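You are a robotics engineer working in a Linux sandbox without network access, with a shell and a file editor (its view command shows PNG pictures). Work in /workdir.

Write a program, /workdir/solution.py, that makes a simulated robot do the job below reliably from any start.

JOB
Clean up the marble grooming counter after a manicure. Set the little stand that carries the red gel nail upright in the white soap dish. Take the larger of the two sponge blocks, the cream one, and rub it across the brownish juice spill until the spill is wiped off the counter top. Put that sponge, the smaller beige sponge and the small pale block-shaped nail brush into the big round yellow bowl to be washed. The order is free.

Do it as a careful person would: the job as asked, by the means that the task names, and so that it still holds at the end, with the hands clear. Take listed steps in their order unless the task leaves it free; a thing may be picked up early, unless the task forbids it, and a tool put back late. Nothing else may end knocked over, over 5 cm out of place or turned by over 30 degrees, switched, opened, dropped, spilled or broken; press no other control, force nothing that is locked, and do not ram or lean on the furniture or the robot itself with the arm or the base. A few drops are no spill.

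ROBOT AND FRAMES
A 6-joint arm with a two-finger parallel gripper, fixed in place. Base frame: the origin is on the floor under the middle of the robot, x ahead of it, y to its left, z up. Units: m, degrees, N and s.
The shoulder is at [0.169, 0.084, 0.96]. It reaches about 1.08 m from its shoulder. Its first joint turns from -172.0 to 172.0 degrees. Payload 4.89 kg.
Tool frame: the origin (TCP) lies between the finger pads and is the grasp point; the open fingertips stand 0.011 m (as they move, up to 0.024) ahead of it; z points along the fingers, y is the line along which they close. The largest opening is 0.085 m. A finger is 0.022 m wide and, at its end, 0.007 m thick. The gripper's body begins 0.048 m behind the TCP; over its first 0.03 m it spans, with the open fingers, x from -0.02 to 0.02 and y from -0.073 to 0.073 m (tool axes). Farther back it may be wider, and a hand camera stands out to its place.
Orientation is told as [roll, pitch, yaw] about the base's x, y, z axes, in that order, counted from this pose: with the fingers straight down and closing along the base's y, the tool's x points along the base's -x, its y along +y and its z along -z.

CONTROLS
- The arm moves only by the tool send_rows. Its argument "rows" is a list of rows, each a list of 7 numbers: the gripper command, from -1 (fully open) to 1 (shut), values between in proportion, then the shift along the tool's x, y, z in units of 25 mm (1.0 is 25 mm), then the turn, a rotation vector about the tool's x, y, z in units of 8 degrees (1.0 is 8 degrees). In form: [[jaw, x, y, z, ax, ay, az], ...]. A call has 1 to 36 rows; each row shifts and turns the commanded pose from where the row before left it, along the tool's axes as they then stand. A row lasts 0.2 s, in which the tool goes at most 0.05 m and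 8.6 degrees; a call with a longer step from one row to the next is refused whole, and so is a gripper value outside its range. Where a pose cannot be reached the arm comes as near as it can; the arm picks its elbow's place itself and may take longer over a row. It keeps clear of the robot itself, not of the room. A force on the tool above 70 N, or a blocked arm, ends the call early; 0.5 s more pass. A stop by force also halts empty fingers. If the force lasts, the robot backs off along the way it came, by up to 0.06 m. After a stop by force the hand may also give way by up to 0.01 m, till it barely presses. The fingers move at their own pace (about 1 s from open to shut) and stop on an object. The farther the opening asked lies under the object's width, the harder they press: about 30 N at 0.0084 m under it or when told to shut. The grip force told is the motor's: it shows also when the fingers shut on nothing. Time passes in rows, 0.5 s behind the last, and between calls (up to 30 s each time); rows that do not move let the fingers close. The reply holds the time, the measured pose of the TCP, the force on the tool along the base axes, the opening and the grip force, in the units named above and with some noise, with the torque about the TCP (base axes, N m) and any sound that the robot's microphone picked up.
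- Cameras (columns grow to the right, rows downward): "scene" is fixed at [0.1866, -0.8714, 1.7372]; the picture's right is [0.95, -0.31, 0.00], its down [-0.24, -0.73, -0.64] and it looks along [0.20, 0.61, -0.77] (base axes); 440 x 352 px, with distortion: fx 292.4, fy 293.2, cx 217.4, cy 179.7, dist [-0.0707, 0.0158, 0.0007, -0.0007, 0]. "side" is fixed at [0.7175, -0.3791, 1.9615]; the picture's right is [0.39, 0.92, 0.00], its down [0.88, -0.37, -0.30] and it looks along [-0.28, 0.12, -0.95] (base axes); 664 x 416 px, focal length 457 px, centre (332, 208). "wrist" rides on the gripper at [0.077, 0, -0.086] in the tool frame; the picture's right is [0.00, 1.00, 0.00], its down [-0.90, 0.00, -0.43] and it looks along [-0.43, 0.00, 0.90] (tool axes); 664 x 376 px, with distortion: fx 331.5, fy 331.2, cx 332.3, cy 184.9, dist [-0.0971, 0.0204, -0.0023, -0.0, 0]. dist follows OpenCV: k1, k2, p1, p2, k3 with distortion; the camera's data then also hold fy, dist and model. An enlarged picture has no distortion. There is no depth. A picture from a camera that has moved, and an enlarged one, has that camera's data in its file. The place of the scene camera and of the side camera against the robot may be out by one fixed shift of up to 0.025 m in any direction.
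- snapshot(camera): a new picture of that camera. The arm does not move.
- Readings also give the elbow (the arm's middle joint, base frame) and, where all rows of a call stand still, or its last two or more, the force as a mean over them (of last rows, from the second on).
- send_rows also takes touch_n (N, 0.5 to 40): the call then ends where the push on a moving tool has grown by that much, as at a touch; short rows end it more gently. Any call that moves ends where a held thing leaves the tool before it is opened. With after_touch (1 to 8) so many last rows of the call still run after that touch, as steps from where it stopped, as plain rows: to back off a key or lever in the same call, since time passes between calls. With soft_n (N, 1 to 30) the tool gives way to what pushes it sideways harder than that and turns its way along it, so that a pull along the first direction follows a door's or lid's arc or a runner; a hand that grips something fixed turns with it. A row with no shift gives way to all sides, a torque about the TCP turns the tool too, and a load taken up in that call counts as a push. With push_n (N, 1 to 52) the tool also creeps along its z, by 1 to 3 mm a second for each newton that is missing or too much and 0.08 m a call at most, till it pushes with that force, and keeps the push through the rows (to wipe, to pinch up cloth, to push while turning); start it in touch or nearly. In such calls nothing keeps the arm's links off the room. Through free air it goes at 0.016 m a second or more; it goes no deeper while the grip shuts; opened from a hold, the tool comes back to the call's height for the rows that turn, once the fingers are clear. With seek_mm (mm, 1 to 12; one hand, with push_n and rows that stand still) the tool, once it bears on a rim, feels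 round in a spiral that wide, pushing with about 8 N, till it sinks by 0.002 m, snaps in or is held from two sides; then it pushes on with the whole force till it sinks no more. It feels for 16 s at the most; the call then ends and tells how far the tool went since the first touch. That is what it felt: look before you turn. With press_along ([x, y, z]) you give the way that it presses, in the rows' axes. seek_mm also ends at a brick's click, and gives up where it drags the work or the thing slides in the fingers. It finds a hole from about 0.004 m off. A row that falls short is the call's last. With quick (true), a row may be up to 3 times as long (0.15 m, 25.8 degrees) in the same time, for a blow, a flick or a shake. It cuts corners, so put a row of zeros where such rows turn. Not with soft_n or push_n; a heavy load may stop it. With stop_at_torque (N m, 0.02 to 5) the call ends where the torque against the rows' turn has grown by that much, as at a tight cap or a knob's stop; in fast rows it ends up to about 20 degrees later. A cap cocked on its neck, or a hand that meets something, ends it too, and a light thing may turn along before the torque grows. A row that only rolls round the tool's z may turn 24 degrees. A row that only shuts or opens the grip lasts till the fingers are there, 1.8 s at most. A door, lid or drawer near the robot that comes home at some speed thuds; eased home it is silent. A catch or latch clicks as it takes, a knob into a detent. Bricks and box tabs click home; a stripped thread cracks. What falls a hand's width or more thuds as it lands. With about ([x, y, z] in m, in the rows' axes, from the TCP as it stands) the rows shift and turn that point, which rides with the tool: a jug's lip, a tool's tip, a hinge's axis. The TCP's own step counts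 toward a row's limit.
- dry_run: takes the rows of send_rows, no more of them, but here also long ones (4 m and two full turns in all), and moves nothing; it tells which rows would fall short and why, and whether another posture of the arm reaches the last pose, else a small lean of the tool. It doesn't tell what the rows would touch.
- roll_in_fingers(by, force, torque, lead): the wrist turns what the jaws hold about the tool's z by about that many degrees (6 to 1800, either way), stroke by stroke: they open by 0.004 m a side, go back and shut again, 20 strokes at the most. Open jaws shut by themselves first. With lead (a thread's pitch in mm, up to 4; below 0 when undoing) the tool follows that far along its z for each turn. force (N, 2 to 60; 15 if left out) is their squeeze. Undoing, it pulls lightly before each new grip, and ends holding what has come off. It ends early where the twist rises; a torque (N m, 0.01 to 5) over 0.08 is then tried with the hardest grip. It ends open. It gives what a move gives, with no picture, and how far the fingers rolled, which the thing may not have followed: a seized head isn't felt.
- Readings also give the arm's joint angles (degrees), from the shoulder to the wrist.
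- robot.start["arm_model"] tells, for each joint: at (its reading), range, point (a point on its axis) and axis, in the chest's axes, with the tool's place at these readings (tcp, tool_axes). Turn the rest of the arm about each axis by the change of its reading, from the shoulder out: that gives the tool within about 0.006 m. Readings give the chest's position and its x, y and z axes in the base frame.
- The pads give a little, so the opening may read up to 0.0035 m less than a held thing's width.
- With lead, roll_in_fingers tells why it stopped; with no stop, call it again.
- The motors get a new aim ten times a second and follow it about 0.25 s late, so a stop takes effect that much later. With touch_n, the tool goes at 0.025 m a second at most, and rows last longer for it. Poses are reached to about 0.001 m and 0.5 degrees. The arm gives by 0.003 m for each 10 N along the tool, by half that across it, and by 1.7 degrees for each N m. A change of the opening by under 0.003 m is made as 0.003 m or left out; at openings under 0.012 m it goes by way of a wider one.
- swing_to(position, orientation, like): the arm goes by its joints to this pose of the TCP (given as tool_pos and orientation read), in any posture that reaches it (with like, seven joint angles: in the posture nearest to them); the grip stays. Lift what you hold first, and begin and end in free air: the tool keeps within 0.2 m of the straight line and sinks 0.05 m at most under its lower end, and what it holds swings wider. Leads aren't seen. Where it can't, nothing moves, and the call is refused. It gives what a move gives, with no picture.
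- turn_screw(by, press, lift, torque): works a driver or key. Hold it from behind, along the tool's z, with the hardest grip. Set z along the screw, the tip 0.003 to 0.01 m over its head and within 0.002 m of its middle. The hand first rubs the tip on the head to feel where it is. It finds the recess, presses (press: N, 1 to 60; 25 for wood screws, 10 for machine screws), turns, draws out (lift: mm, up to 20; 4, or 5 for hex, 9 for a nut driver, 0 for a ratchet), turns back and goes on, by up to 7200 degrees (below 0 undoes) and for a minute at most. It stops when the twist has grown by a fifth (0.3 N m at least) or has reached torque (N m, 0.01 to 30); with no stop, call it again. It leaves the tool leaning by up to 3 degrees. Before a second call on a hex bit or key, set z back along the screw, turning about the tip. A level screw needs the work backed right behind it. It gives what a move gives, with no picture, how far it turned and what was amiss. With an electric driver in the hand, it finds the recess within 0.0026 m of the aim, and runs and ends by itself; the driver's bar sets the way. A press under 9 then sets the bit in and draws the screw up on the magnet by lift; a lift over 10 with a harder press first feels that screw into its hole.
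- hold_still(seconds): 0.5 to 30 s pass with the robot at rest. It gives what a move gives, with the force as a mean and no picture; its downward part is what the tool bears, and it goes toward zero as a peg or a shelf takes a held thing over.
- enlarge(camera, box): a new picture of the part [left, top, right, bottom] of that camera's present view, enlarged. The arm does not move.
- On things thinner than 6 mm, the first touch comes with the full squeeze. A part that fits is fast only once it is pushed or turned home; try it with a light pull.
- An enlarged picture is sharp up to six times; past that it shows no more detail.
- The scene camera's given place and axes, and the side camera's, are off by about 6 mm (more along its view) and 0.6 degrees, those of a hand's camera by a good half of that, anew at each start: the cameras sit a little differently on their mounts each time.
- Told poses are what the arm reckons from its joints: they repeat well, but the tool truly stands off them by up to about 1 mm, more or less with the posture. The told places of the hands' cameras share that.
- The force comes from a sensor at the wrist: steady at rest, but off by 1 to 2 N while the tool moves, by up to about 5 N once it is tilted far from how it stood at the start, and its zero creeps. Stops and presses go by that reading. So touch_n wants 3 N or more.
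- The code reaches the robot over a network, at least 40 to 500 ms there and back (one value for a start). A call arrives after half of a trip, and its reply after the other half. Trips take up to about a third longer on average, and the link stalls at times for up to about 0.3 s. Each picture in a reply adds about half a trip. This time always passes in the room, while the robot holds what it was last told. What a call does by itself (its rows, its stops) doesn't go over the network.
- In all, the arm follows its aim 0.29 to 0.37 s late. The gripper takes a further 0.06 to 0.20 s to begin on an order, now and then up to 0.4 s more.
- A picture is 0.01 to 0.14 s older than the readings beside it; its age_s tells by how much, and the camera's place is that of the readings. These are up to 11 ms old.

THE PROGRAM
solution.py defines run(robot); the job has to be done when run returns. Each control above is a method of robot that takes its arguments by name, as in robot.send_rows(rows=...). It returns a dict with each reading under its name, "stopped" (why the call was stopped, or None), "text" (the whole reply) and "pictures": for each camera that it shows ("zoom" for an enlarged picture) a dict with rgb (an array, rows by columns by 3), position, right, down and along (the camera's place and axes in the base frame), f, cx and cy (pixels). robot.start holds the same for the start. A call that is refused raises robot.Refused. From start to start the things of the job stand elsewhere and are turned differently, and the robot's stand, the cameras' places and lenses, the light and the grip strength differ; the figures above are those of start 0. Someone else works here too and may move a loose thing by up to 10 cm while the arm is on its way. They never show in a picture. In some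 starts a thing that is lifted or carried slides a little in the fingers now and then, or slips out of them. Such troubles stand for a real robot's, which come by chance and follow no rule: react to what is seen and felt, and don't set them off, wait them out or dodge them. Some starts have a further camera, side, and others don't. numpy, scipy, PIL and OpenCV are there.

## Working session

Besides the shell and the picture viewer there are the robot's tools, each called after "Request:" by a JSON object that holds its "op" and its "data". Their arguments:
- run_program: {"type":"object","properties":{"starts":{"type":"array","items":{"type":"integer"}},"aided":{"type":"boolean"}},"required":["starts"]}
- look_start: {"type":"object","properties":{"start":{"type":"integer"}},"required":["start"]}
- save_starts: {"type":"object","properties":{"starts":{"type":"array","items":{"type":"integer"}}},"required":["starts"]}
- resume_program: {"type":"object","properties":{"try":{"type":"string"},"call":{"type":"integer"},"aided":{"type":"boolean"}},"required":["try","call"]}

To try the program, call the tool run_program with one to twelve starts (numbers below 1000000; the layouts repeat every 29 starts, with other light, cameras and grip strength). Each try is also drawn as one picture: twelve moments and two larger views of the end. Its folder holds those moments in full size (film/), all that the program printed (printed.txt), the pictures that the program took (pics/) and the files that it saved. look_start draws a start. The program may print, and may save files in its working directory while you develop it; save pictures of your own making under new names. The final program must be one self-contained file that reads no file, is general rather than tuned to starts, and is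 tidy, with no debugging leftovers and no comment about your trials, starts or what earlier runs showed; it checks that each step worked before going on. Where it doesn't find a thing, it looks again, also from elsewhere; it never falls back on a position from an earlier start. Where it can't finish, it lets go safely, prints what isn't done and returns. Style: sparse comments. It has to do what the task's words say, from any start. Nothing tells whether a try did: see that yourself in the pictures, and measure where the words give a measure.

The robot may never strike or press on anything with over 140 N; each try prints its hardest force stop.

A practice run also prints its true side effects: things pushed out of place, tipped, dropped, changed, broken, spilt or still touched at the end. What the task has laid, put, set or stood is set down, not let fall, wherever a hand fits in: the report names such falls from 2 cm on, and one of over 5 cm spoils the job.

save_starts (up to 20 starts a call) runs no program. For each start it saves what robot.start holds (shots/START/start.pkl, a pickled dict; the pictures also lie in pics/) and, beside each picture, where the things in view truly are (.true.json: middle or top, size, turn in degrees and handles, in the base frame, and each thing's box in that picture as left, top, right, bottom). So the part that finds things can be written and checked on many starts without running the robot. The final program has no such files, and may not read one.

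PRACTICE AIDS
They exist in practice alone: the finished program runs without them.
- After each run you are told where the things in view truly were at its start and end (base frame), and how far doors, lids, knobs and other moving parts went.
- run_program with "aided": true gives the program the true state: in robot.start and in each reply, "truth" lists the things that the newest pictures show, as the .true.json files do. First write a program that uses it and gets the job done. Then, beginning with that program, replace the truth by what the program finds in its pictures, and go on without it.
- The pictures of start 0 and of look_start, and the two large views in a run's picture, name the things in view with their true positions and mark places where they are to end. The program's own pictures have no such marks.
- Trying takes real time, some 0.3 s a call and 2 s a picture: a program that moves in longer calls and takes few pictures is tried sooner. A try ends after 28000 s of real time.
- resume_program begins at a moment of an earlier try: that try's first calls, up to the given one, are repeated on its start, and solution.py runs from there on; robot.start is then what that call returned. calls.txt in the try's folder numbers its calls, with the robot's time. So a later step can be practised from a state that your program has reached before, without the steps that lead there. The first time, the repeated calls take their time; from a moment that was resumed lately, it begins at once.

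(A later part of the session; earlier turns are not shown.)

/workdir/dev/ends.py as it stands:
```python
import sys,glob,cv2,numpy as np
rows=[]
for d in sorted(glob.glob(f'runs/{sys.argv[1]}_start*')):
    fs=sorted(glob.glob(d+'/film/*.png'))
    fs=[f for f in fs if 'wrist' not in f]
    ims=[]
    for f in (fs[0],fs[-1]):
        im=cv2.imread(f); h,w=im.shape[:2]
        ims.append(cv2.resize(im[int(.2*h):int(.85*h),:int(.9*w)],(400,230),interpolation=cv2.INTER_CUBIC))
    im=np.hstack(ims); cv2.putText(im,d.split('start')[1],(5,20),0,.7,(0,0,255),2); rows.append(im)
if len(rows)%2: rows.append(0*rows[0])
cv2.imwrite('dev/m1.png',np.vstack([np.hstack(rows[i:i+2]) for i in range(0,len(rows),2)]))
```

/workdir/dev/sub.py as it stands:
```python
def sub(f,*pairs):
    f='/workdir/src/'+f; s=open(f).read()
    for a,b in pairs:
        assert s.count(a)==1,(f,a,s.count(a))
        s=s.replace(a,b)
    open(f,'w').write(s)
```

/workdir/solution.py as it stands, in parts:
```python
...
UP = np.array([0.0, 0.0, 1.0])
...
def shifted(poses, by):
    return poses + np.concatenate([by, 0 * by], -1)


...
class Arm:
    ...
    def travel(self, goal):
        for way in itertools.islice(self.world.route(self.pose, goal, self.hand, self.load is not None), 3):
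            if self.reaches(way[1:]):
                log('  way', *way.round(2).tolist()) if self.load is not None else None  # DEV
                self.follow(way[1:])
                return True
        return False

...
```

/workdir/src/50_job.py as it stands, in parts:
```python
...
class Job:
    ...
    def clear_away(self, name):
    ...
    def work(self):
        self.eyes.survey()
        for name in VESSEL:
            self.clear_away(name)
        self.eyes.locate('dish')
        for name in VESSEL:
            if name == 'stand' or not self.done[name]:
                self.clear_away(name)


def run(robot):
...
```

Request:
{"op": "run_program", "data": {"starts": [637,585,586,587,588,589,590,591,592,593]}}

```text
start 637: the program ran to its end; ended at 453 s after 226 calls; force stops 0; side effects: none; picture: runs/028_start637/film.png
truly, at the start (base frame, m): gel nail stand middle [0.825, -0.176, 0.856], turned -1.0 degrees; soap dish top [0.198, -0.594, 0.845], turned -45.0 degrees; face sponge middle [0.495, -0.778, 0.855]; spinbowl top [0.711, -0.14, 0.844], turned -36.0 degrees; makeup sponge middle [0.46, -0.389, 0.854]; nail brush middle [0.749, -0.286, 0.846], turned 140.0 degrees; soap dish middle [0.198, -0.594, 0.863], turned -45.0 degrees; flosser wand middle [0.506, -0.605, 1.056], turned -135.0 degrees
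truly, at the end (base frame, m): gel nail stand middle [0.197, -0.597, 0.86], turned 16.0 degrees; soap dish top [0.198, -0.594, 0.845], turned -45.0 degrees; face sponge middle [0.683, -0.141, 0.859]; spinbowl top [0.711, -0.14, 0.844], turned -36.0 degrees; makeup sponge middle [0.747, -0.169, 0.858]; nail brush middle [0.738, -0.113, 0.85], turned 135.0 degrees; soap dish middle [0.198, -0.594, 0.863], turned -45.0 degrees; hair dryer switch middle [0.174, -0.796, 0.882], turned to -0.0 degrees (shut 0.0, open 50.0); hair dryer middle [0.219, -0.762, 0.882], turned 175.0 degrees; hairbrush middle [0.008, -0.757, 0.86], turned -130.0 degrees; flosser hose middle [0.483, -0.682, 0.918]; flosser wand middle [0.506, -0.605, 1.056], turned -135.0 degrees; flosser dial middle [0.524, -0.58, 0.89], turned to 0.0 degrees (shut 0.0, open 180.0); water flosser middle [0.573, -0.629, 0.929], turned -135.0 degrees; hair dryer cord middle [0.209, -0.984, 0.855]; demister switch middle [0.555, -0.81, 1.125], turned to -0.0 degrees (shut 0.0, open 50.0)
truly, parts that move: flosser dial turns from 0 (shut) to 180 (open) degrees: 0 at the start, 0 to 0 on the way, 0 at the end; demister switch turns from 0 (shut) to 50 (open) degrees: -0 at the start, -0 to -0 on the way, -0 at the end; nail lamp button slides from 0 (shut) to 3 (open) mm: -0 at the start, -0 to -0 on the way, -0 at the end; third brown hair serum pump slides from 0 (shut) to 13 (open) mm: -0 at the start, -0 to -0 on the way, -0 at the end; hair dryer switch turns from 0 (shut) to 50 (open) degrees: -0 at the start, -0 to -0 on the way, -0 at the end; roller heater switch turns from 0 (shut) to 50 (open) degrees: -0 at the start, -0 to -0 on the way, -0 at the end; roller heater lid turns from 0 (shut) to 105 (open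) degrees: -0 at the start, -0 to -0 on the way, -0 at the end; towel warmer dial turns from 0 (shut) to 180 (open) degrees: 0 at the start, 0 to 0 on the way, 0 at the end
All done.

start 585: the program ran to its end; ended at 395 s after 221 calls; force stops 0; side effects: none; picture: runs/028_start585/film.png
truly, at the start (base frame, m): gel nail stand middle [0.877, -0.048, 0.856], turned 105.0 degrees; soap dish top [0.269, -0.452, 0.845], turned -45.0 degrees; face sponge middle [0.566, -0.636, 0.855]; spinbowl top [0.785, -0.007, 0.844], turned -45.0 degrees; makeup sponge middle [0.53, -0.247, 0.854]; nail brush middle [0.552, -0.339, 0.846], turned -66.0 degrees; flosser wand middle [0.577, -0.463, 1.056], turned -135.0 degrees
truly, at the end (base frame, m): gel nail stand middle [0.27, -0.455, 0.86], turned 75.0 degrees; soap dish top [0.269, -0.452, 0.845], turned -45.0 degrees; face sponge middle [0.748, 0.028, 0.859]; spinbowl top [0.762, 0.005, 0.844], turned -45.0 degrees; makeup sponge middle [0.763, -0.04, 0.858]; nail brush middle [0.797, -0.015, 0.85], turned -65.0 degrees; soap dish middle [0.269, -0.452, 0.863], turned -45.0 degrees; hair dryer middle [0.289, -0.621, 0.882], turned 175.0 degrees; hair dryer switch middle [0.245, -0.655, 0.882], turned to -0.0 degrees (shut 0.0, open 50.0); flosser hose middle [0.554, -0.54, 0.918]; flosser wand middle [0.577, -0.463, 1.056], turned -135.0 degrees; flosser dial middle [0.595, -0.439, 0.89], turned to 0.0 degrees (shut 0.0, open 180.0); hairbrush middle [0.079, -0.616, 0.86], turned -130.0 degrees; water flosser middle [0.644, -0.488, 0.929], turned -135.0 degrees; hair dryer cord middle [0.28, -0.842, 0.855]; demister switch middle [0.626, -0.668, 1.125], turned to -0.0 degrees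 (shut 0.0, open 50.0)
truly, parts that move: flosser dial turns from 0 (shut) to 180 (open) degrees: 0 at the start, 0 to 0 on the way, 0 at the end; demister switch turns from 0 (shut) to 50 (open) degrees: -0 at the start, -0 to -0 on the way, -0 at the end; nail lamp button slides from 0 (shut) to 3 (open) mm: -0 at the start, -0 to -0 on the way, -0 at the end; third brown hair serum pump slides from 0 (shut) to 13 (open) mm: -0 at the start, -0 to -0 on the way, -0 at the end; hair dryer switch turns from 0 (shut) to 50 (open) degrees: -0 at the start, -0 to -0 on the way, -0 at the end; roller heater lid turns from 0 (shut) to 105 (open) degrees: -0 at the start, -0 to -0 on the way, -0 at the end; roller heater switch turns from 0 (shut) to 50 (open) degrees: -0 at the start, -0 to -0 on the way, -0 at the end; wax warmer dial turns from 0 (shut) to 180 (open) degrees: 0 at the start, 0 to 0 on the way, 0 at the end
All done.

start 586: the program ran to its end; ended at 386 s after 194 calls; force stops 0; side effects: none; picture: runs/028_start586/film.png
truly, at the start (base frame, m): gel nail stand middle [0.701, -0.002, 0.856], turned 70.0 degrees; soap dish top [0.127, -0.523, 0.845], turned -45.0 degrees; face sponge middle [0.425, -0.707, 0.855]; spinbowl top [0.643, -0.078, 0.844], turned -45.0 degrees; makeup sponge middle [0.389, -0.318, 0.854]; nail brush middle [0.473, -0.445, 0.846], turned 40.0 degrees; nail lamp button middle [0.608, -0.367, 0.932], slid to -0.0 (shut 0.0, open 0.003); flosser wand middle [0.435, -0.534, 1.056], turned -135.0 degrees; gel nail stand middle [0.453, -0.212, 0.856], turned -123.0 degrees; nail lamp middle [0.622, -0.339, 0.884], turned -135.0 degrees; drip bowl middle [0.643, -0.078, 0.884], turned -45.0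 degrees; flosser dial middle [0.453, -0.509, 0.89], turned to 0.0 degrees (shut 0.0, open 180.0); nail lamp plug middle [0.713, -0.543, 0.97], turned -135.0 degrees; water flosser middle [0.502, -0.558, 0.929], turned -135.0 degrees
truly, at the end (base frame, m): gel nail stand middle [0.129, -0.523, 0.86], turned 71.0 degrees; soap dish top [0.127, -0.523, 0.845], turned -45.0 degrees; face sponge middle [0.672, -0.08, 0.859]; spinbowl top [0.643, -0.078, 0.844], turned -45.0 degrees; makeup sponge middle [0.603, -0.1, 0.858]; nail brush middle [0.615, -0.047, 0.85], turned 43.0 degrees; soap dish middle [0.127, -0.523, 0.863], turned -45.0 degrees; hair dryer switch middle [0.104, -0.726, 0.882], turned to -0.0 degrees (shut 0.0, open 50.0); hair dryer middle [0.148, -0.692, 0.882], turned 175.0 degrees; hairbrush middle [-0.062, -0.686, 0.86], turned -130.0 degrees; flosser hose middle [0.413, -0.611, 0.918]; creams drawer middle [0.129, -0.676, 0.65], slid to 0.0 (shut 0.0, open 0.343); flosser wand middle [0.435, -0.534, 1.056], turned -135.0 degrees; flosser dial middle [0.453, -0.509, 0.89], turned to 0.0 degrees (shut 0.0, open 180.0); hair dryer cord middle [0.139, -0.913, 0.855]; water flosser middle [0.502, -0.558, 0.929], turned -135.0 degrees
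truly, parts that move: nail lamp button slides from 0 (shut) to 3 (open) mm: -0 at the start, -0 to -0 on the way, -0 at the end; flosser dial turns from 0 (shut) to 180 (open) degrees: 0 at the start, 0 to 0 on the way, 0 at the end; demister switch turns from 0 (shut) to 50 (open) degrees: -0 at the start, -0 to -0 on the way, -0 at the end; hair dryer switch turns from 0 (shut) to 50 (open) degrees: -0 at the start, -0 to -0 on the way, -0 at the end; roller heater switch turns from 0 (shut) to 50 (open) degrees: -0 at the start, -0 to -0 on the way, -0 at the end; roller heater lid turns from 0 (shut) to 105 (open) degrees: -0 at the start, -0 to -0 on the way, -0 at the end; wax warmer lid turns from 0 (shut) to 105 (open) degrees: -0 at the start, -0 to -0 on the way, -0 at the end; towel warmer door turns from 0 (shut) to 105 (open) degrees: 0 at the start, 0 to 0 on the way, 0 at the end
All done.

start 587: the program ran to its end; ended at 384 s after 200 calls; force stops 0; side effects: none; picture: runs/028_start587/film.png
truly, at the start (base frame, m): gel nail stand middle [0.629, -0.338, 0.856], turned 108.0 degrees; soap dish top [0.304, -0.488, 0.845], turned -45.0 degrees; face sponge middle [0.601, -0.672, 0.855]; spinbowl top [0.82, -0.042, 0.844], turned -45.0 degrees; makeup sponge middle [0.566, -0.283, 0.854]; nail brush middle [0.489, -0.288, 0.846], turned 152.0 degrees
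truly, at the end (base frame, m): gel nail stand middle [0.303, -0.49, 0.86], turned 105.0 degrees; soap dish top [0.304, -0.488, 0.845], turned -45.0 degrees; face sponge middle [0.792, -0.046, 0.859]; spinbowl top [0.82, -0.042, 0.844], turned -45.0 degrees; makeup sponge middle [0.863, -0.022, 0.858]; nail brush middle [0.853, -0.065, 0.85], turned -175.0 degrees; soap dish middle [0.304, -0.488, 0.863], turned -45.0 degrees; hair dryer switch middle [0.281, -0.69, 0.882], turned to -0.0 degrees (shut 0.0, open 50.0); hair dryer middle [0.325, -0.656, 0.882], turned 175.0 degrees; hairbrush middle [0.114, -0.651, 0.86], turned -130.0 degrees; flosser hose middle [0.589, -0.576, 0.918]; flosser wand middle [0.612, -0.498, 1.056], turned -135.0 degrees; flosser dial middle [0.63, -0.474, 0.89], turned to 0.0 degrees (shut 0.0, open 180.0); creams drawer middle [0.306, -0.64, 0.65], slid to 0.0 (shut 0.0, open 0.343); water flosser middle [0.679, -0.523, 0.929], turned -135.0 degrees; hair dryer cord middle [0.316, -0.878, 0.855]
truly, parts that move: demister switch turns from 0 (shut) to 50 (open) degrees: -0 at the start, -0 to -0 on the way, -0 at the end; flosser dial turns from 0 (shut) to 180 (open) degrees: 0 at the start, 0 to 0 on the way, 0 at the end; hair dryer switch turns from 0 (shut) to 50 (open) degrees: -0 at the start, -0 to -0 on the way, -0 at the end; nail lamp button slides from 0 (shut) to 3 (open) mm: -0 at the start, -0 to -0 on the way, -0 at the end; roller heater lid turns from 0 (shut) to 105 (open) degrees: -0 at the start, -0 to -0 on the way, -0 at the end; roller heater switch turns from 0 (shut) to 50 (open) degrees: -0 at the start, -0 to -0 on the way, -0 at the end; wax warmer dial turns from 0 (shut) to 180 (open) degrees: 0 at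 the start, 0 to 0 on the way, 0 at the end; wax warmer lid turns from 0 (shut) to 105 (open) degrees: -0 at the start, -0 to -0 on the way, -0 at the end
All done.

start 588: the program ran to its end; ended at 364 s after 195 calls; force stops 0; side effects: none; picture: runs/028_start588/film.png
truly, at the start (base frame, m): gel nail stand middle [0.608, -0.136, 0.856], turned -3.0 degrees; soap dish top [0.198, -0.452, 0.845], turned -45.0 degrees; face sponge middle [0.495, -0.636, 0.855]; spinbowl top [0.703, 0.009, 0.844], turned -47.0 degrees; makeup sponge middle [0.46, -0.247, 0.854]; nail brush middle [0.736, -0.097, 0.846], turned 106.0 degrees; nail lamp button middle [0.679, -0.297, 0.932], slid to -0.0 (shut 0.0, open 0.003); flosser wand middle [0.506, -0.463, 1.056], turned -135.0 degrees; gel nail stand middle [0.523, -0.141, 0.856], turned -123.0 degrees; nail lamp middle [0.693, -0.268, 0.884], turned -135.0 degrees; flosser dial middle [0.524, -0.439, 0.89], turned to 0.0 degrees (shut 0.0, open 180.0); drip bowl middle [0.703, 0.009, 0.884], turned -47.0 degrees
truly, at the end (base frame, m): gel nail stand middle [0.196, -0.452, 0.86], turned 0.0 degrees; soap dish top [0.198, -0.452, 0.845], turned -45.0 degrees; face sponge middle [0.715, -0.016, 0.859]; spinbowl top [0.703, 0.009, 0.844], turned -47.0 degrees; makeup sponge middle [0.668, 0.031, 0.858]; nail brush middle [0.705, 0.05, 0.85], turned 122.0 degrees; soap dish middle [0.198, -0.452, 0.863], turned -45.0 degrees; hair dryer middle [0.219, -0.621, 0.882], turned 175.0 degrees; hair dryer switch middle [0.175, -0.655, 0.882], turned to -0.0 degrees (shut 0.0, open 50.0); flosser hose middle [0.483, -0.54, 0.918]; flosser wand middle [0.506, -0.463, 1.056], turned -135.0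 degrees; flosser dial middle [0.524, -0.439, 0.89], turned to 0.0 degrees (shut 0.0, open 180.0); water flosser middle [0.573, -0.488, 0.929], turned -135.0 degrees; hairbrush middle [0.008, -0.616, 0.86], turned -130.0 degrees; demister switch middle [0.555, -0.668, 1.125], turned to -0.0 degrees (shut 0.0, open 50.0); water flosser cord middle [0.599, -0.613, 0.869]
truly, parts that move: nail lamp button slides from 0 (shut) to 3 (open) mm: -0 at the start, -0 to -0 on the way, -0 at the end; flosser dial turns from 0 (shut) to 180 (open) degrees: 0 at the start, 0 to 0 on the way, 0 at the end; demister switch turns from 0 (shut) to 50 (open) degrees: -0 at the start, -0 to -0 on the way, -0 at the end; hair dryer switch turns from 0 (shut) to 50 (open) degrees: -0 at the start, -0 to -0 on the way, -0 at the end; third brown hair serum pump slides from 0 (shut) to 13 (open) mm: -0 at the start, -0 to -0 on the way, -0 at the end; roller heater switch turns from 0 (shut) to 50 (open) degrees: -0 at the start, -0 to -0 on the way, -0 at the end; roller heater lid turns from 0 (shut) to 105 (open) degrees: -0 at the start, -0 to -0 on the way, -0 at the end; towel warmer dial turns from 0 (shut) to 180 (open) degrees: 0 at the start, 0 to 0 on the way, 0 at the end
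All done.

start 589: the program ran to its end; ended at 388 s after 194 calls; force stops 0; side effects: none; picture: runs/028_start589/film.png
truly, at the start (base frame, m): gel nail stand middle [0.692, -0.054, 0.856], turned -95.0 degrees; soap dish top [0.269, -0.452, 0.845], turned -45.0 degrees; face sponge middle [0.566, -0.636, 0.855]; spinbowl top [0.792, -0.002, 0.844], turned -45.0 degrees; makeup sponge middle [0.53, -0.247, 0.854]; nail brush middle [0.578, -0.416, 0.846], turned 20.0 degrees
truly, at the end (base frame, m): gel nail stand middle [0.266, -0.452, 0.86], turned -60.0 degrees; soap dish top [0.269, -0.452, 0.845], turned -45.0 degrees; face sponge middle [0.799, -0.03, 0.859]; spinbowl top [0.792, -0.002, 0.844], turned -45.0 degrees; makeup sponge middle [0.756, 0.023, 0.858]; nail brush middle [0.813, 0.029, 0.85], turned 20.0 degrees; soap dish middle [0.269, -0.452, 0.863], turned -45.0 degrees; hair dryer middle [0.289, -0.621, 0.882], turned 175.0 degrees; flosser hose middle [0.554, -0.54, 0.918]; flosser wand middle [0.577, -0.463, 1.056], turned -135.0 degrees; flosser dial middle [0.595, -0.439, 0.89], turned to 0.0 degrees (shut 0.0, open 180.0); hairbrush middle [0.079, -0.616, 0.86], turned -130.0 degrees; water flosser middle [0.644, -0.488, 0.929], turned -135.0 degrees; creams drawer middle [0.271, -0.605, 0.65], slid to 0.0 (shut 0.0, open 0.343); demister switch middle [0.626, -0.668, 1.125], turned to -0.0 degrees (shut 0.0, open 50.0); water flosser plug middle [0.678, -0.649, 0.97], turned -135.0 degrees
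truly, parts that move: demister switch turns from 0 (shut) to 50 (open) degrees: -0 at the start, -0 to -0 on the way, -0 at the end; flosser dial turns from 0 (shut) to 180 (open) degrees: 0 at the start, 0 to 0 on the way, 0 at the end; hair dryer switch turns from 0 (shut) to 50 (open) degrees: -0 at the start, -0 to -0 on the way, -0 at the end; nail lamp button slides from 0 (shut) to 3 (open) mm: -0 at the start, -0 to -0 on the way, -0 at the end; roller heater switch turns from 0 (shut) to 50 (open) degrees: -0 at the start, -0 to -0 on the way, -0 at the end; towel warmer dial turns from 0 (shut) to 180 (open) degrees: 0 at the start, 0 to 0 on the way, 0 at the end; roller heater lid turns from 0 (shut) to 105 (open) degrees: -0 at the start, -0 to -0 on the way, -0 at the end; wax warmer dial turns from 0 (shut) to 180 (open) degrees: 0 at the start, 0 to 0 on the way, 0 at the end
All done.

start 590: the program ran to its end; ended at 488 s after 239 calls; force stops 0; side effects: none; picture: runs/028_start590/film.png
truly, at the start (base frame, m): gel nail stand middle [0.759, -0.096, 0.856], turned -79.0 degrees; soap dish top [0.198, -0.453, 0.845], turned -45.0 degrees; face sponge middle [0.495, -0.636, 0.855]; spinbowl top [0.714, -0.007, 0.844], turned -45.0 degrees; makeup sponge middle [0.46, -0.248, 0.854]; nail brush middle [0.413, -0.307, 0.846], turned -149.0 degrees; flosser wand middle [0.506, -0.463, 1.056], turned -135.0 degrees; demister switch middle [0.555, -0.668, 1.125], turned to -0.0 degrees (shut 0.0, open 50.0)
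truly, at the end (base frame, m): gel nail stand middle [0.197, -0.454, 0.86], turned -73.0 degrees; soap dish top [0.198, -0.453, 0.845], turned -45.0 degrees; face sponge middle [0.723, 0.027, 0.859]; spinbowl top [0.703, 0.014, 0.844], turned -45.0 degrees; makeup sponge middle [0.658, 0.008, 0.858]; nail brush middle [0.686, -0.026, 0.85], turned -156.0 degrees; soap dish middle [0.198, -0.453, 0.863], turned -45.0 degrees; hair dryer middle [0.219, -0.621, 0.882], turned 175.0 degrees; hair dryer switch middle [0.174, -0.655, 0.882], turned to -0.0 degrees (shut 0.0, open 50.0); flosser hose middle [0.483, -0.541, 0.918]; flosser wand middle [0.506, -0.463, 1.056], turned -135.0 degrees; flosser dial middle [0.524, -0.439, 0.89], turned to 0.0 degrees (shut 0.0, open 180.0); hairbrush middle [0.008, -0.616, 0.86], turned -130.0 degrees; water flosser middle [0.573, -0.488, 0.929], turned -135.0 degrees; creams drawer middle [0.2, -0.605, 0.65], slid to 0.0 (shut 0.0, open 0.343); hair dryer cord middle [0.209, -0.843, 0.855]
truly, parts that move: demister switch turns from 0 (shut) to 50 (open) degrees: -0 at the start, -0 to -0 on the way, -0 at the end; nail lamp button slides from 0 (shut) to 3 (open) mm: -0 at the start, -0 to -0 on the way, -0 at the end; flosser dial turns from 0 (shut) to 180 (open) degrees: 0 at the start, 0 to 0 on the way, 0 at the end; hair dryer switch turns from 0 (shut) to 50 (open) degrees: -0 at the start, -0 to -0 on the way, -0 at the end; roller heater switch turns from 0 (shut) to 50 (open) degrees: -0 at the start, -0 to -0 on the way, -0 at the end; roller heater lid turns from 0 (shut) to 105 (open) degrees: -0 at the start, -0 to -0 on the way, -0 at the end; wax warmer dial turns from 0 (shut) to 180 (open) degrees: 0 at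 the start, 0 to 0 on the way, 0 at the end; wax warmer lid turns from 0 (shut) to 105 (open) degrees: -0 at the start, -0 to -0 on the way, -0 at the end
All done.

start 591: the program ran to its end; ended at 426 s after 216 calls; force stops 0; side effects: none; picture: runs/028_start591/film.png
truly, at the start (base frame, m): gel nail stand middle [0.578, -0.134, 0.856], turned -142.0 degrees; soap dish top [0.233, -0.559, 0.845], turned -45.0 degrees; face sponge middle [0.53, -0.742, 0.855]; spinbowl top [0.75, -0.113, 0.844], turned -45.0 degrees; makeup sponge middle [0.495, -0.354, 0.854]; nail brush middle [0.386, -0.365, 0.846], turned 100.0 degrees
truly, at the end (base frame, m): gel nail stand middle [0.229, -0.558, 0.86], turned -147.0 degrees; soap dish top [0.233, -0.559, 0.845], turned -45.0 degrees; face sponge middle [0.75, -0.142, 0.859]; spinbowl top [0.75, -0.113, 0.844], turned -45.0 degrees; makeup sponge middle [0.769, -0.077, 0.858]; nail brush middle [0.729, -0.079, 0.85], turned 86.0 degrees; soap dish middle [0.233, -0.559, 0.863], turned -45.0 degrees; hair dryer switch middle [0.21, -0.761, 0.882], turned to -0.0 degrees (shut 0.0, open 50.0); hair dryer middle [0.254, -0.727, 0.882], turned 175.0 degrees; hairbrush middle [0.043, -0.722, 0.86], turned -130.0 degrees; flosser hose middle [0.518, -0.647, 0.918]; flosser wand middle [0.541, -0.569, 1.056], turned -135.0 degrees; flosser dial middle [0.559, -0.545, 0.89], turned to 0.0 degrees (shut 0.0, open 180.0); creams drawer middle [0.235, -0.711, 0.65], slid to 0.0 (shut 0.0, open 0.343); water flosser middle [0.608, -0.594, 0.929], turned -135.0 degrees; hair dryer cord middle [0.245, -0.949, 0.855]
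truly, parts that move: flosser dial turns from 0 (shut) to 180 (open) degrees: 0 at the start, 0 to 0 on the way, 0 at the end; demister switch turns from 0 (shut) to 50 (open) degrees: -0 at the start, -0 to -0 on the way, -0 at the end; nail lamp button slides from 0 (shut) to 3 (open) mm: -0 at the start, -0 to -0 on the way, -0 at the end; hair dryer switch turns from 0 (shut) to 50 (open) degrees: -0 at the start, -0 to -0 on the way, -0 at the end; roller heater switch turns from 0 (shut) to 50 (open) degrees: -0 at the start, -0 to -0 on the way, -0 at the end; roller heater lid turns from 0 (shut) to 105 (open) degrees: -0 at the start, -0 to -0 on the way, -0 at the end; towel warmer dial turns from 0 (shut) to 180 (open) degrees: 0 at the start, 0 to 0 on the way, 0 at the end; wax warmer lid turns from 0 (shut) to 105 (open) degrees: -0 at the start, -0 to -0 on the way, -0 at the end
brush: the grip missed
All done.

start 592: the program ran to its end; ended at 359 s after 193 calls; force stops 0; side effects: none; picture: runs/028_start592/film.png
truly, at the start (base frame, m): gel nail stand middle [0.756, -0.041, 0.856], turned -37.0 degrees; soap dish top [0.375, -0.488, 0.845], turned -45.0 degrees; face sponge middle [0.672, -0.672, 0.855]; spinbowl top [0.891, -0.042, 0.844], turned -45.0 degrees; makeup sponge middle [0.637, -0.283, 0.854]; nail brush middle [0.702, -0.424, 0.846], turned -73.0 degrees; flosser wand middle [0.683, -0.498, 1.056], turned -135.0 degrees; gel nail stand middle [0.7, -0.176, 0.856], turned -123.0 degrees
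truly, at the end (base frame, m): gel nail stand middle [0.374, -0.489, 0.86], turned -42.0 degrees; soap dish top [0.375, -0.488, 0.845], turned -45.0 degrees; face sponge middle [0.897, -0.071, 0.859]; spinbowl top [0.891, -0.042, 0.844], turned -45.0 degrees; makeup sponge middle [0.89, 0.003, 0.858]; nail brush middle [0.854, -0.018, 0.85], turned -79.0 degrees; soap dish middle [0.375, -0.488, 0.863], turned -45.0 degrees; hair dryer middle [0.396, -0.656, 0.882], turned 175.0 degrees; hair dryer switch middle [0.351, -0.69, 0.882], turned to -0.0 degrees (shut 0.0, open 50.0); flosser hose middle [0.66, -0.576, 0.918]; flosser wand middle [0.683, -0.498, 1.056], turned -135.0 degrees; flosser dial middle [0.701, -0.474, 0.89], turned to 0.0 degrees (shut 0.0, open 180.0); hairbrush middle [0.185, -0.651, 0.86], turned -130.0 degrees; water flosser middle [0.75, -0.523, 0.929], turned -135.0 degrees; creams drawer middle [0.377, -0.64, 0.65], slid to 0.0 (shut 0.0, open 0.343); demister switch middle [0.732, -0.703, 1.125], turned to -0.0 degrees (shut 0.0, open 50.0)
truly, parts that move: demister switch turns from 0 (shut) to 50 (open) degrees: -0 at the start, -0 to -0 on the way, -0 at the end; hair dryer switch turns from 0 (shut) to 50 (open) degrees: -0 at the start, -0 to -0 on the way, -0 at the end; flosser dial turns from 0 (shut) to 180 (open) degrees: 0 at the start, 0 to 0 on the way, 0 at the end; nail lamp button slides from 0 (shut) to 3 (open) mm: -0 at the start, -0 to -0 on the way, -0 at the end; roller heater switch turns from 0 (shut) to 50 (open) degrees: -0 at the start, -0 to -0 on the way, -0 at the end; roller heater lid turns from 0 (shut) to 105 (open) degrees: -0 at the start, -0 to -0 on the way, -0 at the end; curlers drawer slides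 from 0 (shut) to 343 (open) mm: 0 at the start, 0 to 0 on the way, 0 at the end; creams drawer slides from 0 (shut) to 343 (open) mm: 0 at the start, 0 to 0 on the way, 0 at the end
All done.

start 593: the program ran to its end; ended at 374 s after 193 calls; force stops 0; side effects: none; picture: runs/028_start593/film.png
truly, at the start (base frame, m): gel nail stand middle [0.528, -0.222, 0.856], turned -115.0 degrees; soap dish top [0.304, -0.488, 0.845], turned -45.0 degrees; face sponge middle [0.601, -0.672, 0.855]; spinbowl top [0.82, -0.042, 0.844], turned -45.0 degrees; makeup sponge middle [0.566, -0.283, 0.854]; nail brush middle [0.536, -0.342, 0.846], turned 41.0 degrees; soap dish middle [0.304, -0.488, 0.863], turned -45.0 degrees; hair dryer switch middle [0.281, -0.69, 0.882], turned to -0.0 degrees (shut 0.0, open 50.0); hair dryer middle [0.325, -0.656, 0.882], turned 175.0 degrees; hairbrush middle [0.114, -0.651, 0.86], turned -130.0 degrees; flosser wand middle [0.612, -0.498, 1.056], turned -135.0 degrees; hair serum dispenser middle [0.521, -0.803, 1.349], turned -149.0 degrees
truly, at the end (base frame, m): gel nail stand middle [0.302, -0.487, 0.86], turned -119.0 degrees; soap dish top [0.304, -0.488, 0.845], turned -45.0 degrees; face sponge middle [0.809, -0.024, 0.859]; spinbowl top [0.82, -0.042, 0.844], turned -45.0 degrees; makeup sponge middle [0.859, -0.071, 0.858]; nail brush middle [0.803, -0.079, 0.85], turned 21.0 degrees; soap dish middle [0.304, -0.488, 0.863], turned -45.0 degrees; hair dryer middle [0.325, -0.656, 0.882], turned 175.0 degrees; hair dryer switch middle [0.281, -0.69, 0.882], turned to -0.0 degrees (shut 0.0, open 50.0); flosser hose middle [0.589, -0.576, 0.918]; flosser wand middle [0.612, -0.498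, 1.056], turned -135.0 degrees; flosser dial middle [0.63, -0.474, 0.89], turned to 0.0 degrees (shut 0.0, open 180.0); hairbrush middle [0.114, -0.651, 0.86], turned -130.0 degrees; water flosser middle [0.679, -0.523, 0.929], turned -135.0 degrees; demister switch middle [0.661, -0.703, 1.125], turned to -0.0 degrees (shut 0.0, open 50.0); water flosser plug middle [0.713, -0.684, 0.97], turned -135.0 degrees
truly, parts that move: hair dryer switch turns from 0 (shut) to 50 (open) degrees: -0 at the start, -0 to -0 on the way, -0 at the end; flosser dial turns from 0 (shut) to 180 (open) degrees: 0 at the start, 0 to 0 on the way, 0 at the end; demister switch turns from 0 (shut) to 50 (open) degrees: -0 at the start, -0 to -0 on the way, -0 at the end; third brown hair serum pump slides from 0 (shut) to 13 (open) mm: -0 at the start, -0 to -0 on the way, -0 at the end; nail lamp button slides from 0 (shut) to 3 (open) mm: -0 at the start, -0 to -0 on the way, -0 at the end; roller heater switch turns from 0 (shut) to 50 (open) degrees: -0 at the start, -0 to -0 on the way, -0 at the end; roller heater lid turns from 0 (shut) to 105 (open) degrees: -0 at the start, -0 to -0 on the way, -0 at the end; towel warmer dial turns from 0 (shut) to 180 (open) degrees: 0 at the start, 0 to 0 on the way, 0 at the end
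All done.
```

```bash
cd /workdir; rm -rf dev/src_v6; cp -r src dev/src_v6; python dev/ends.py 028; grep -hE "MISHAP|slid" runs/028_*/log.txt runs/027_*/log.txt | cut -c1-170; grep -h "set " runs/028_*/log.txt | awk '{print $3,$4,$5,$6}' | sed 's/\[.*//' | sort | uniq -c
```

```text
  221 slid [-0.0008  0.0001 -0.0002  0.0102 -0.2    -0.2   ] [0.8, 0.9, 0.5]
  280 slid [-0.0006 -0.0002  0.0002  0.0489  0.1     0.    ] [1.0, -0.5, 0.2]
  116 MISHAP brush the grip missed [   0.0324   -0.051     0.0247 -124.6       0.        0.    ] 0.046 0.1
  125 MISHAP brush the grip missed [   0.0858   -0.0456    0.0262 -253.9       0.4       0.1   ] 0.0464 0.1
  122 MISHAP brush the grip missed [  0.1075  -0.2728   0.0236 -93.     -30.2      0.    ] 0.0728 0.1
     10 brush bowl True 
     10 large sponge bowl True
     10 small sponge bowl True
     10 stand dish True 
```

View /workdir/dev/m1.png

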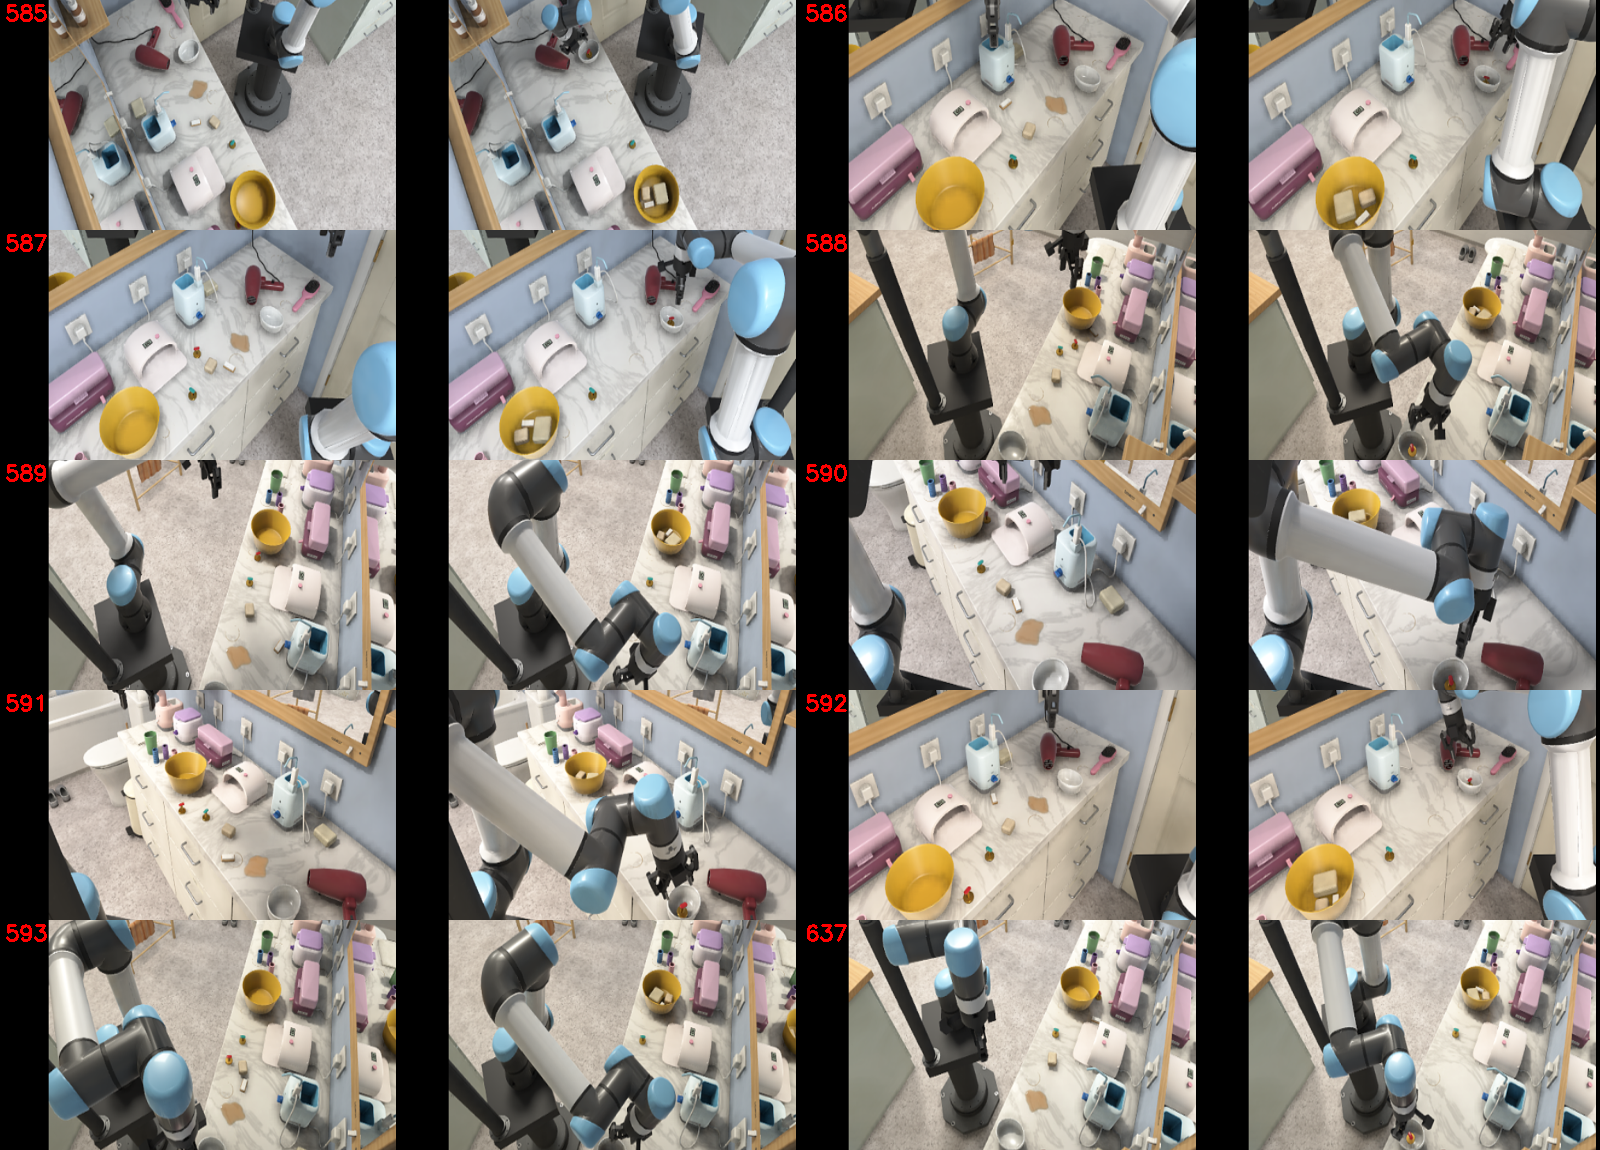

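```bash
cd /workdir && python - <<'E'
exec(open('dev/sub.py').read())
sub('50_job.py',("""            if name == 'stand' or not self.done[name]:
                self.clear_away(name)
""","""            if name == 'stand' or not self.done[name]:
                self.clear_away(name)
        self.arm.travel(shifted(self.arm.pose, 0.08 * UP))
"""))
E
python dev/build.py final && python dev/lint.py; cp solution.py dev/final_v7.py; grep -nE "DEV|log\(|open\(|pickle|truth|import " solution.py | grep -v "np.log\|logs(" ; echo; grep -nE "#" solution.py | cut -c1-170; head -24 solution.py; tail -14 solution.py
```

```text
unused def run
undefined []
long [] dev [] 1540
1:import collections
2:import contextlib
3:import itertools
5:import cv2
6:import numpy as np
7:from scipy import ndimage, optimize
8:from scipy.sparse.csgraph import dijkstra
9:from scipy.spatial import ConvexHull
10:from scipy.spatial.transform import Rotation
266:# Ranges of warmth, log(red / blue), and of greenness, both counted from the marble's tint.

266:# Ranges of warmth, log(red / blue), and of greenness, both counted from the marble's tint.
302:        if colour == 'wood':  # only a narrow rim of it shows, so it is counted from its surroundings
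407:    if colour == 'red':  # no other loose thing has this colour
531:# The bodies that belong to each mark or thing, in its own frame.
533:    'flosser': [box((-0.056, -0.13, -0.02), (0.056, -0.009, 0.18), 0.012),  # tank
534:                box((-0.014, -0.01, 0.036), (0.014, 0.016, 0.064)),  # dial
535:                box((-0.048, -0.048, 0.11), (-0.012, -0.006, 0.28)),  # wand
540:                box((-0.125, -0.22, 0.07), (-0.075, -0.175, 0.16)),  # plug
542:                box((-0.9, -0.3, 0.41), (-0.255, -0.085, 1))],  # shelf
544:             box((-0.06, 0.03, 0), (0.12, 0.116, 0.009)),  # tray
545:             disc(0.012, 0.085, 0.097)],  # button
547:               box((-0.115, -0.056, 0.05), (0.115, 0.042, 0.13), 0.01),  # lid
548:               box((-0.069, 0.05, 0.012), (-0.049, 0.078, 0.034)),  # switch
549:               box((0.14, -0.2, 0), (0.5, 0.11, 1))],  # towel warmer
979:        if name in BODIES:  # the appliances stand along the wall
1105:# turn: from the thing's yaw; span and width: the openings that just clear it and that hold it; band: the heights
1106:# that are gripped; low: the height of the pads' lowest corner; aside: how far off their middle it is held.
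1109:# A way for all three things to lie side by side on the bowl's floor: x, y and yaw.
1191:        # A fallen stand is best taken with the hand leaning over its nail, so that it can be turned upright.
1246:    rolls = 700 * (outward - outward.clip(-0.012, 0.012))  # near the wall the hand leans away from it
import collections
import contextlib
import itertools

import cv2
import numpy as np
from scipy import ndimage, optimize
from scipy.sparse.csgraph import dijkstra
from scipy.spatial import ConvexHull
from scipy.spatial.transform import Rotation

COUNTER_HEIGHT = 0.84
COUNTER_DEPTH = 0.52
FULL_OPENING = 0.085
CARRYING_HEIGHT = 0.095
FINGERS_DOWN = np.diag([-1.0, 1.0, -1.0])
UP = np.array([0.0, 0.0, 1.0])
HAND_CAMERA = np.array([0.077, 0.0, -0.086])
SHOULDER = np.array([0.06, 0.0, 0.96])

FIXTURES = ('bowl', 'flosser', 'lamp', 'heater', 'teal stand')
WASHED = ('brush', 'small sponge', 'large sponge')
LOOSE = (*WASHED, 'stand', 'teal stand')
VESSEL = {'brush': 'bowl', 'small sponge': 'bowl', 'stand': 'dish', 'large sponge': 'bowl'}
                self.clear_away(name)
        self.arm.travel(shifted(self.arm.pose, 0.08 * UP))


def run(robot):
    job = Job(robot)
    try:
        job.work()
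    except Exception as error:
        print(f'Cannot go on: {error}')
        if job.arm.load is not None:
            job.set_aside()
    undone = [words for name, words in UNDONE.items() if not job.done[name]]
    print('Not done, or not seen to be: ' + '; '.join(undone) + '.' if undone else 'All done.')
```

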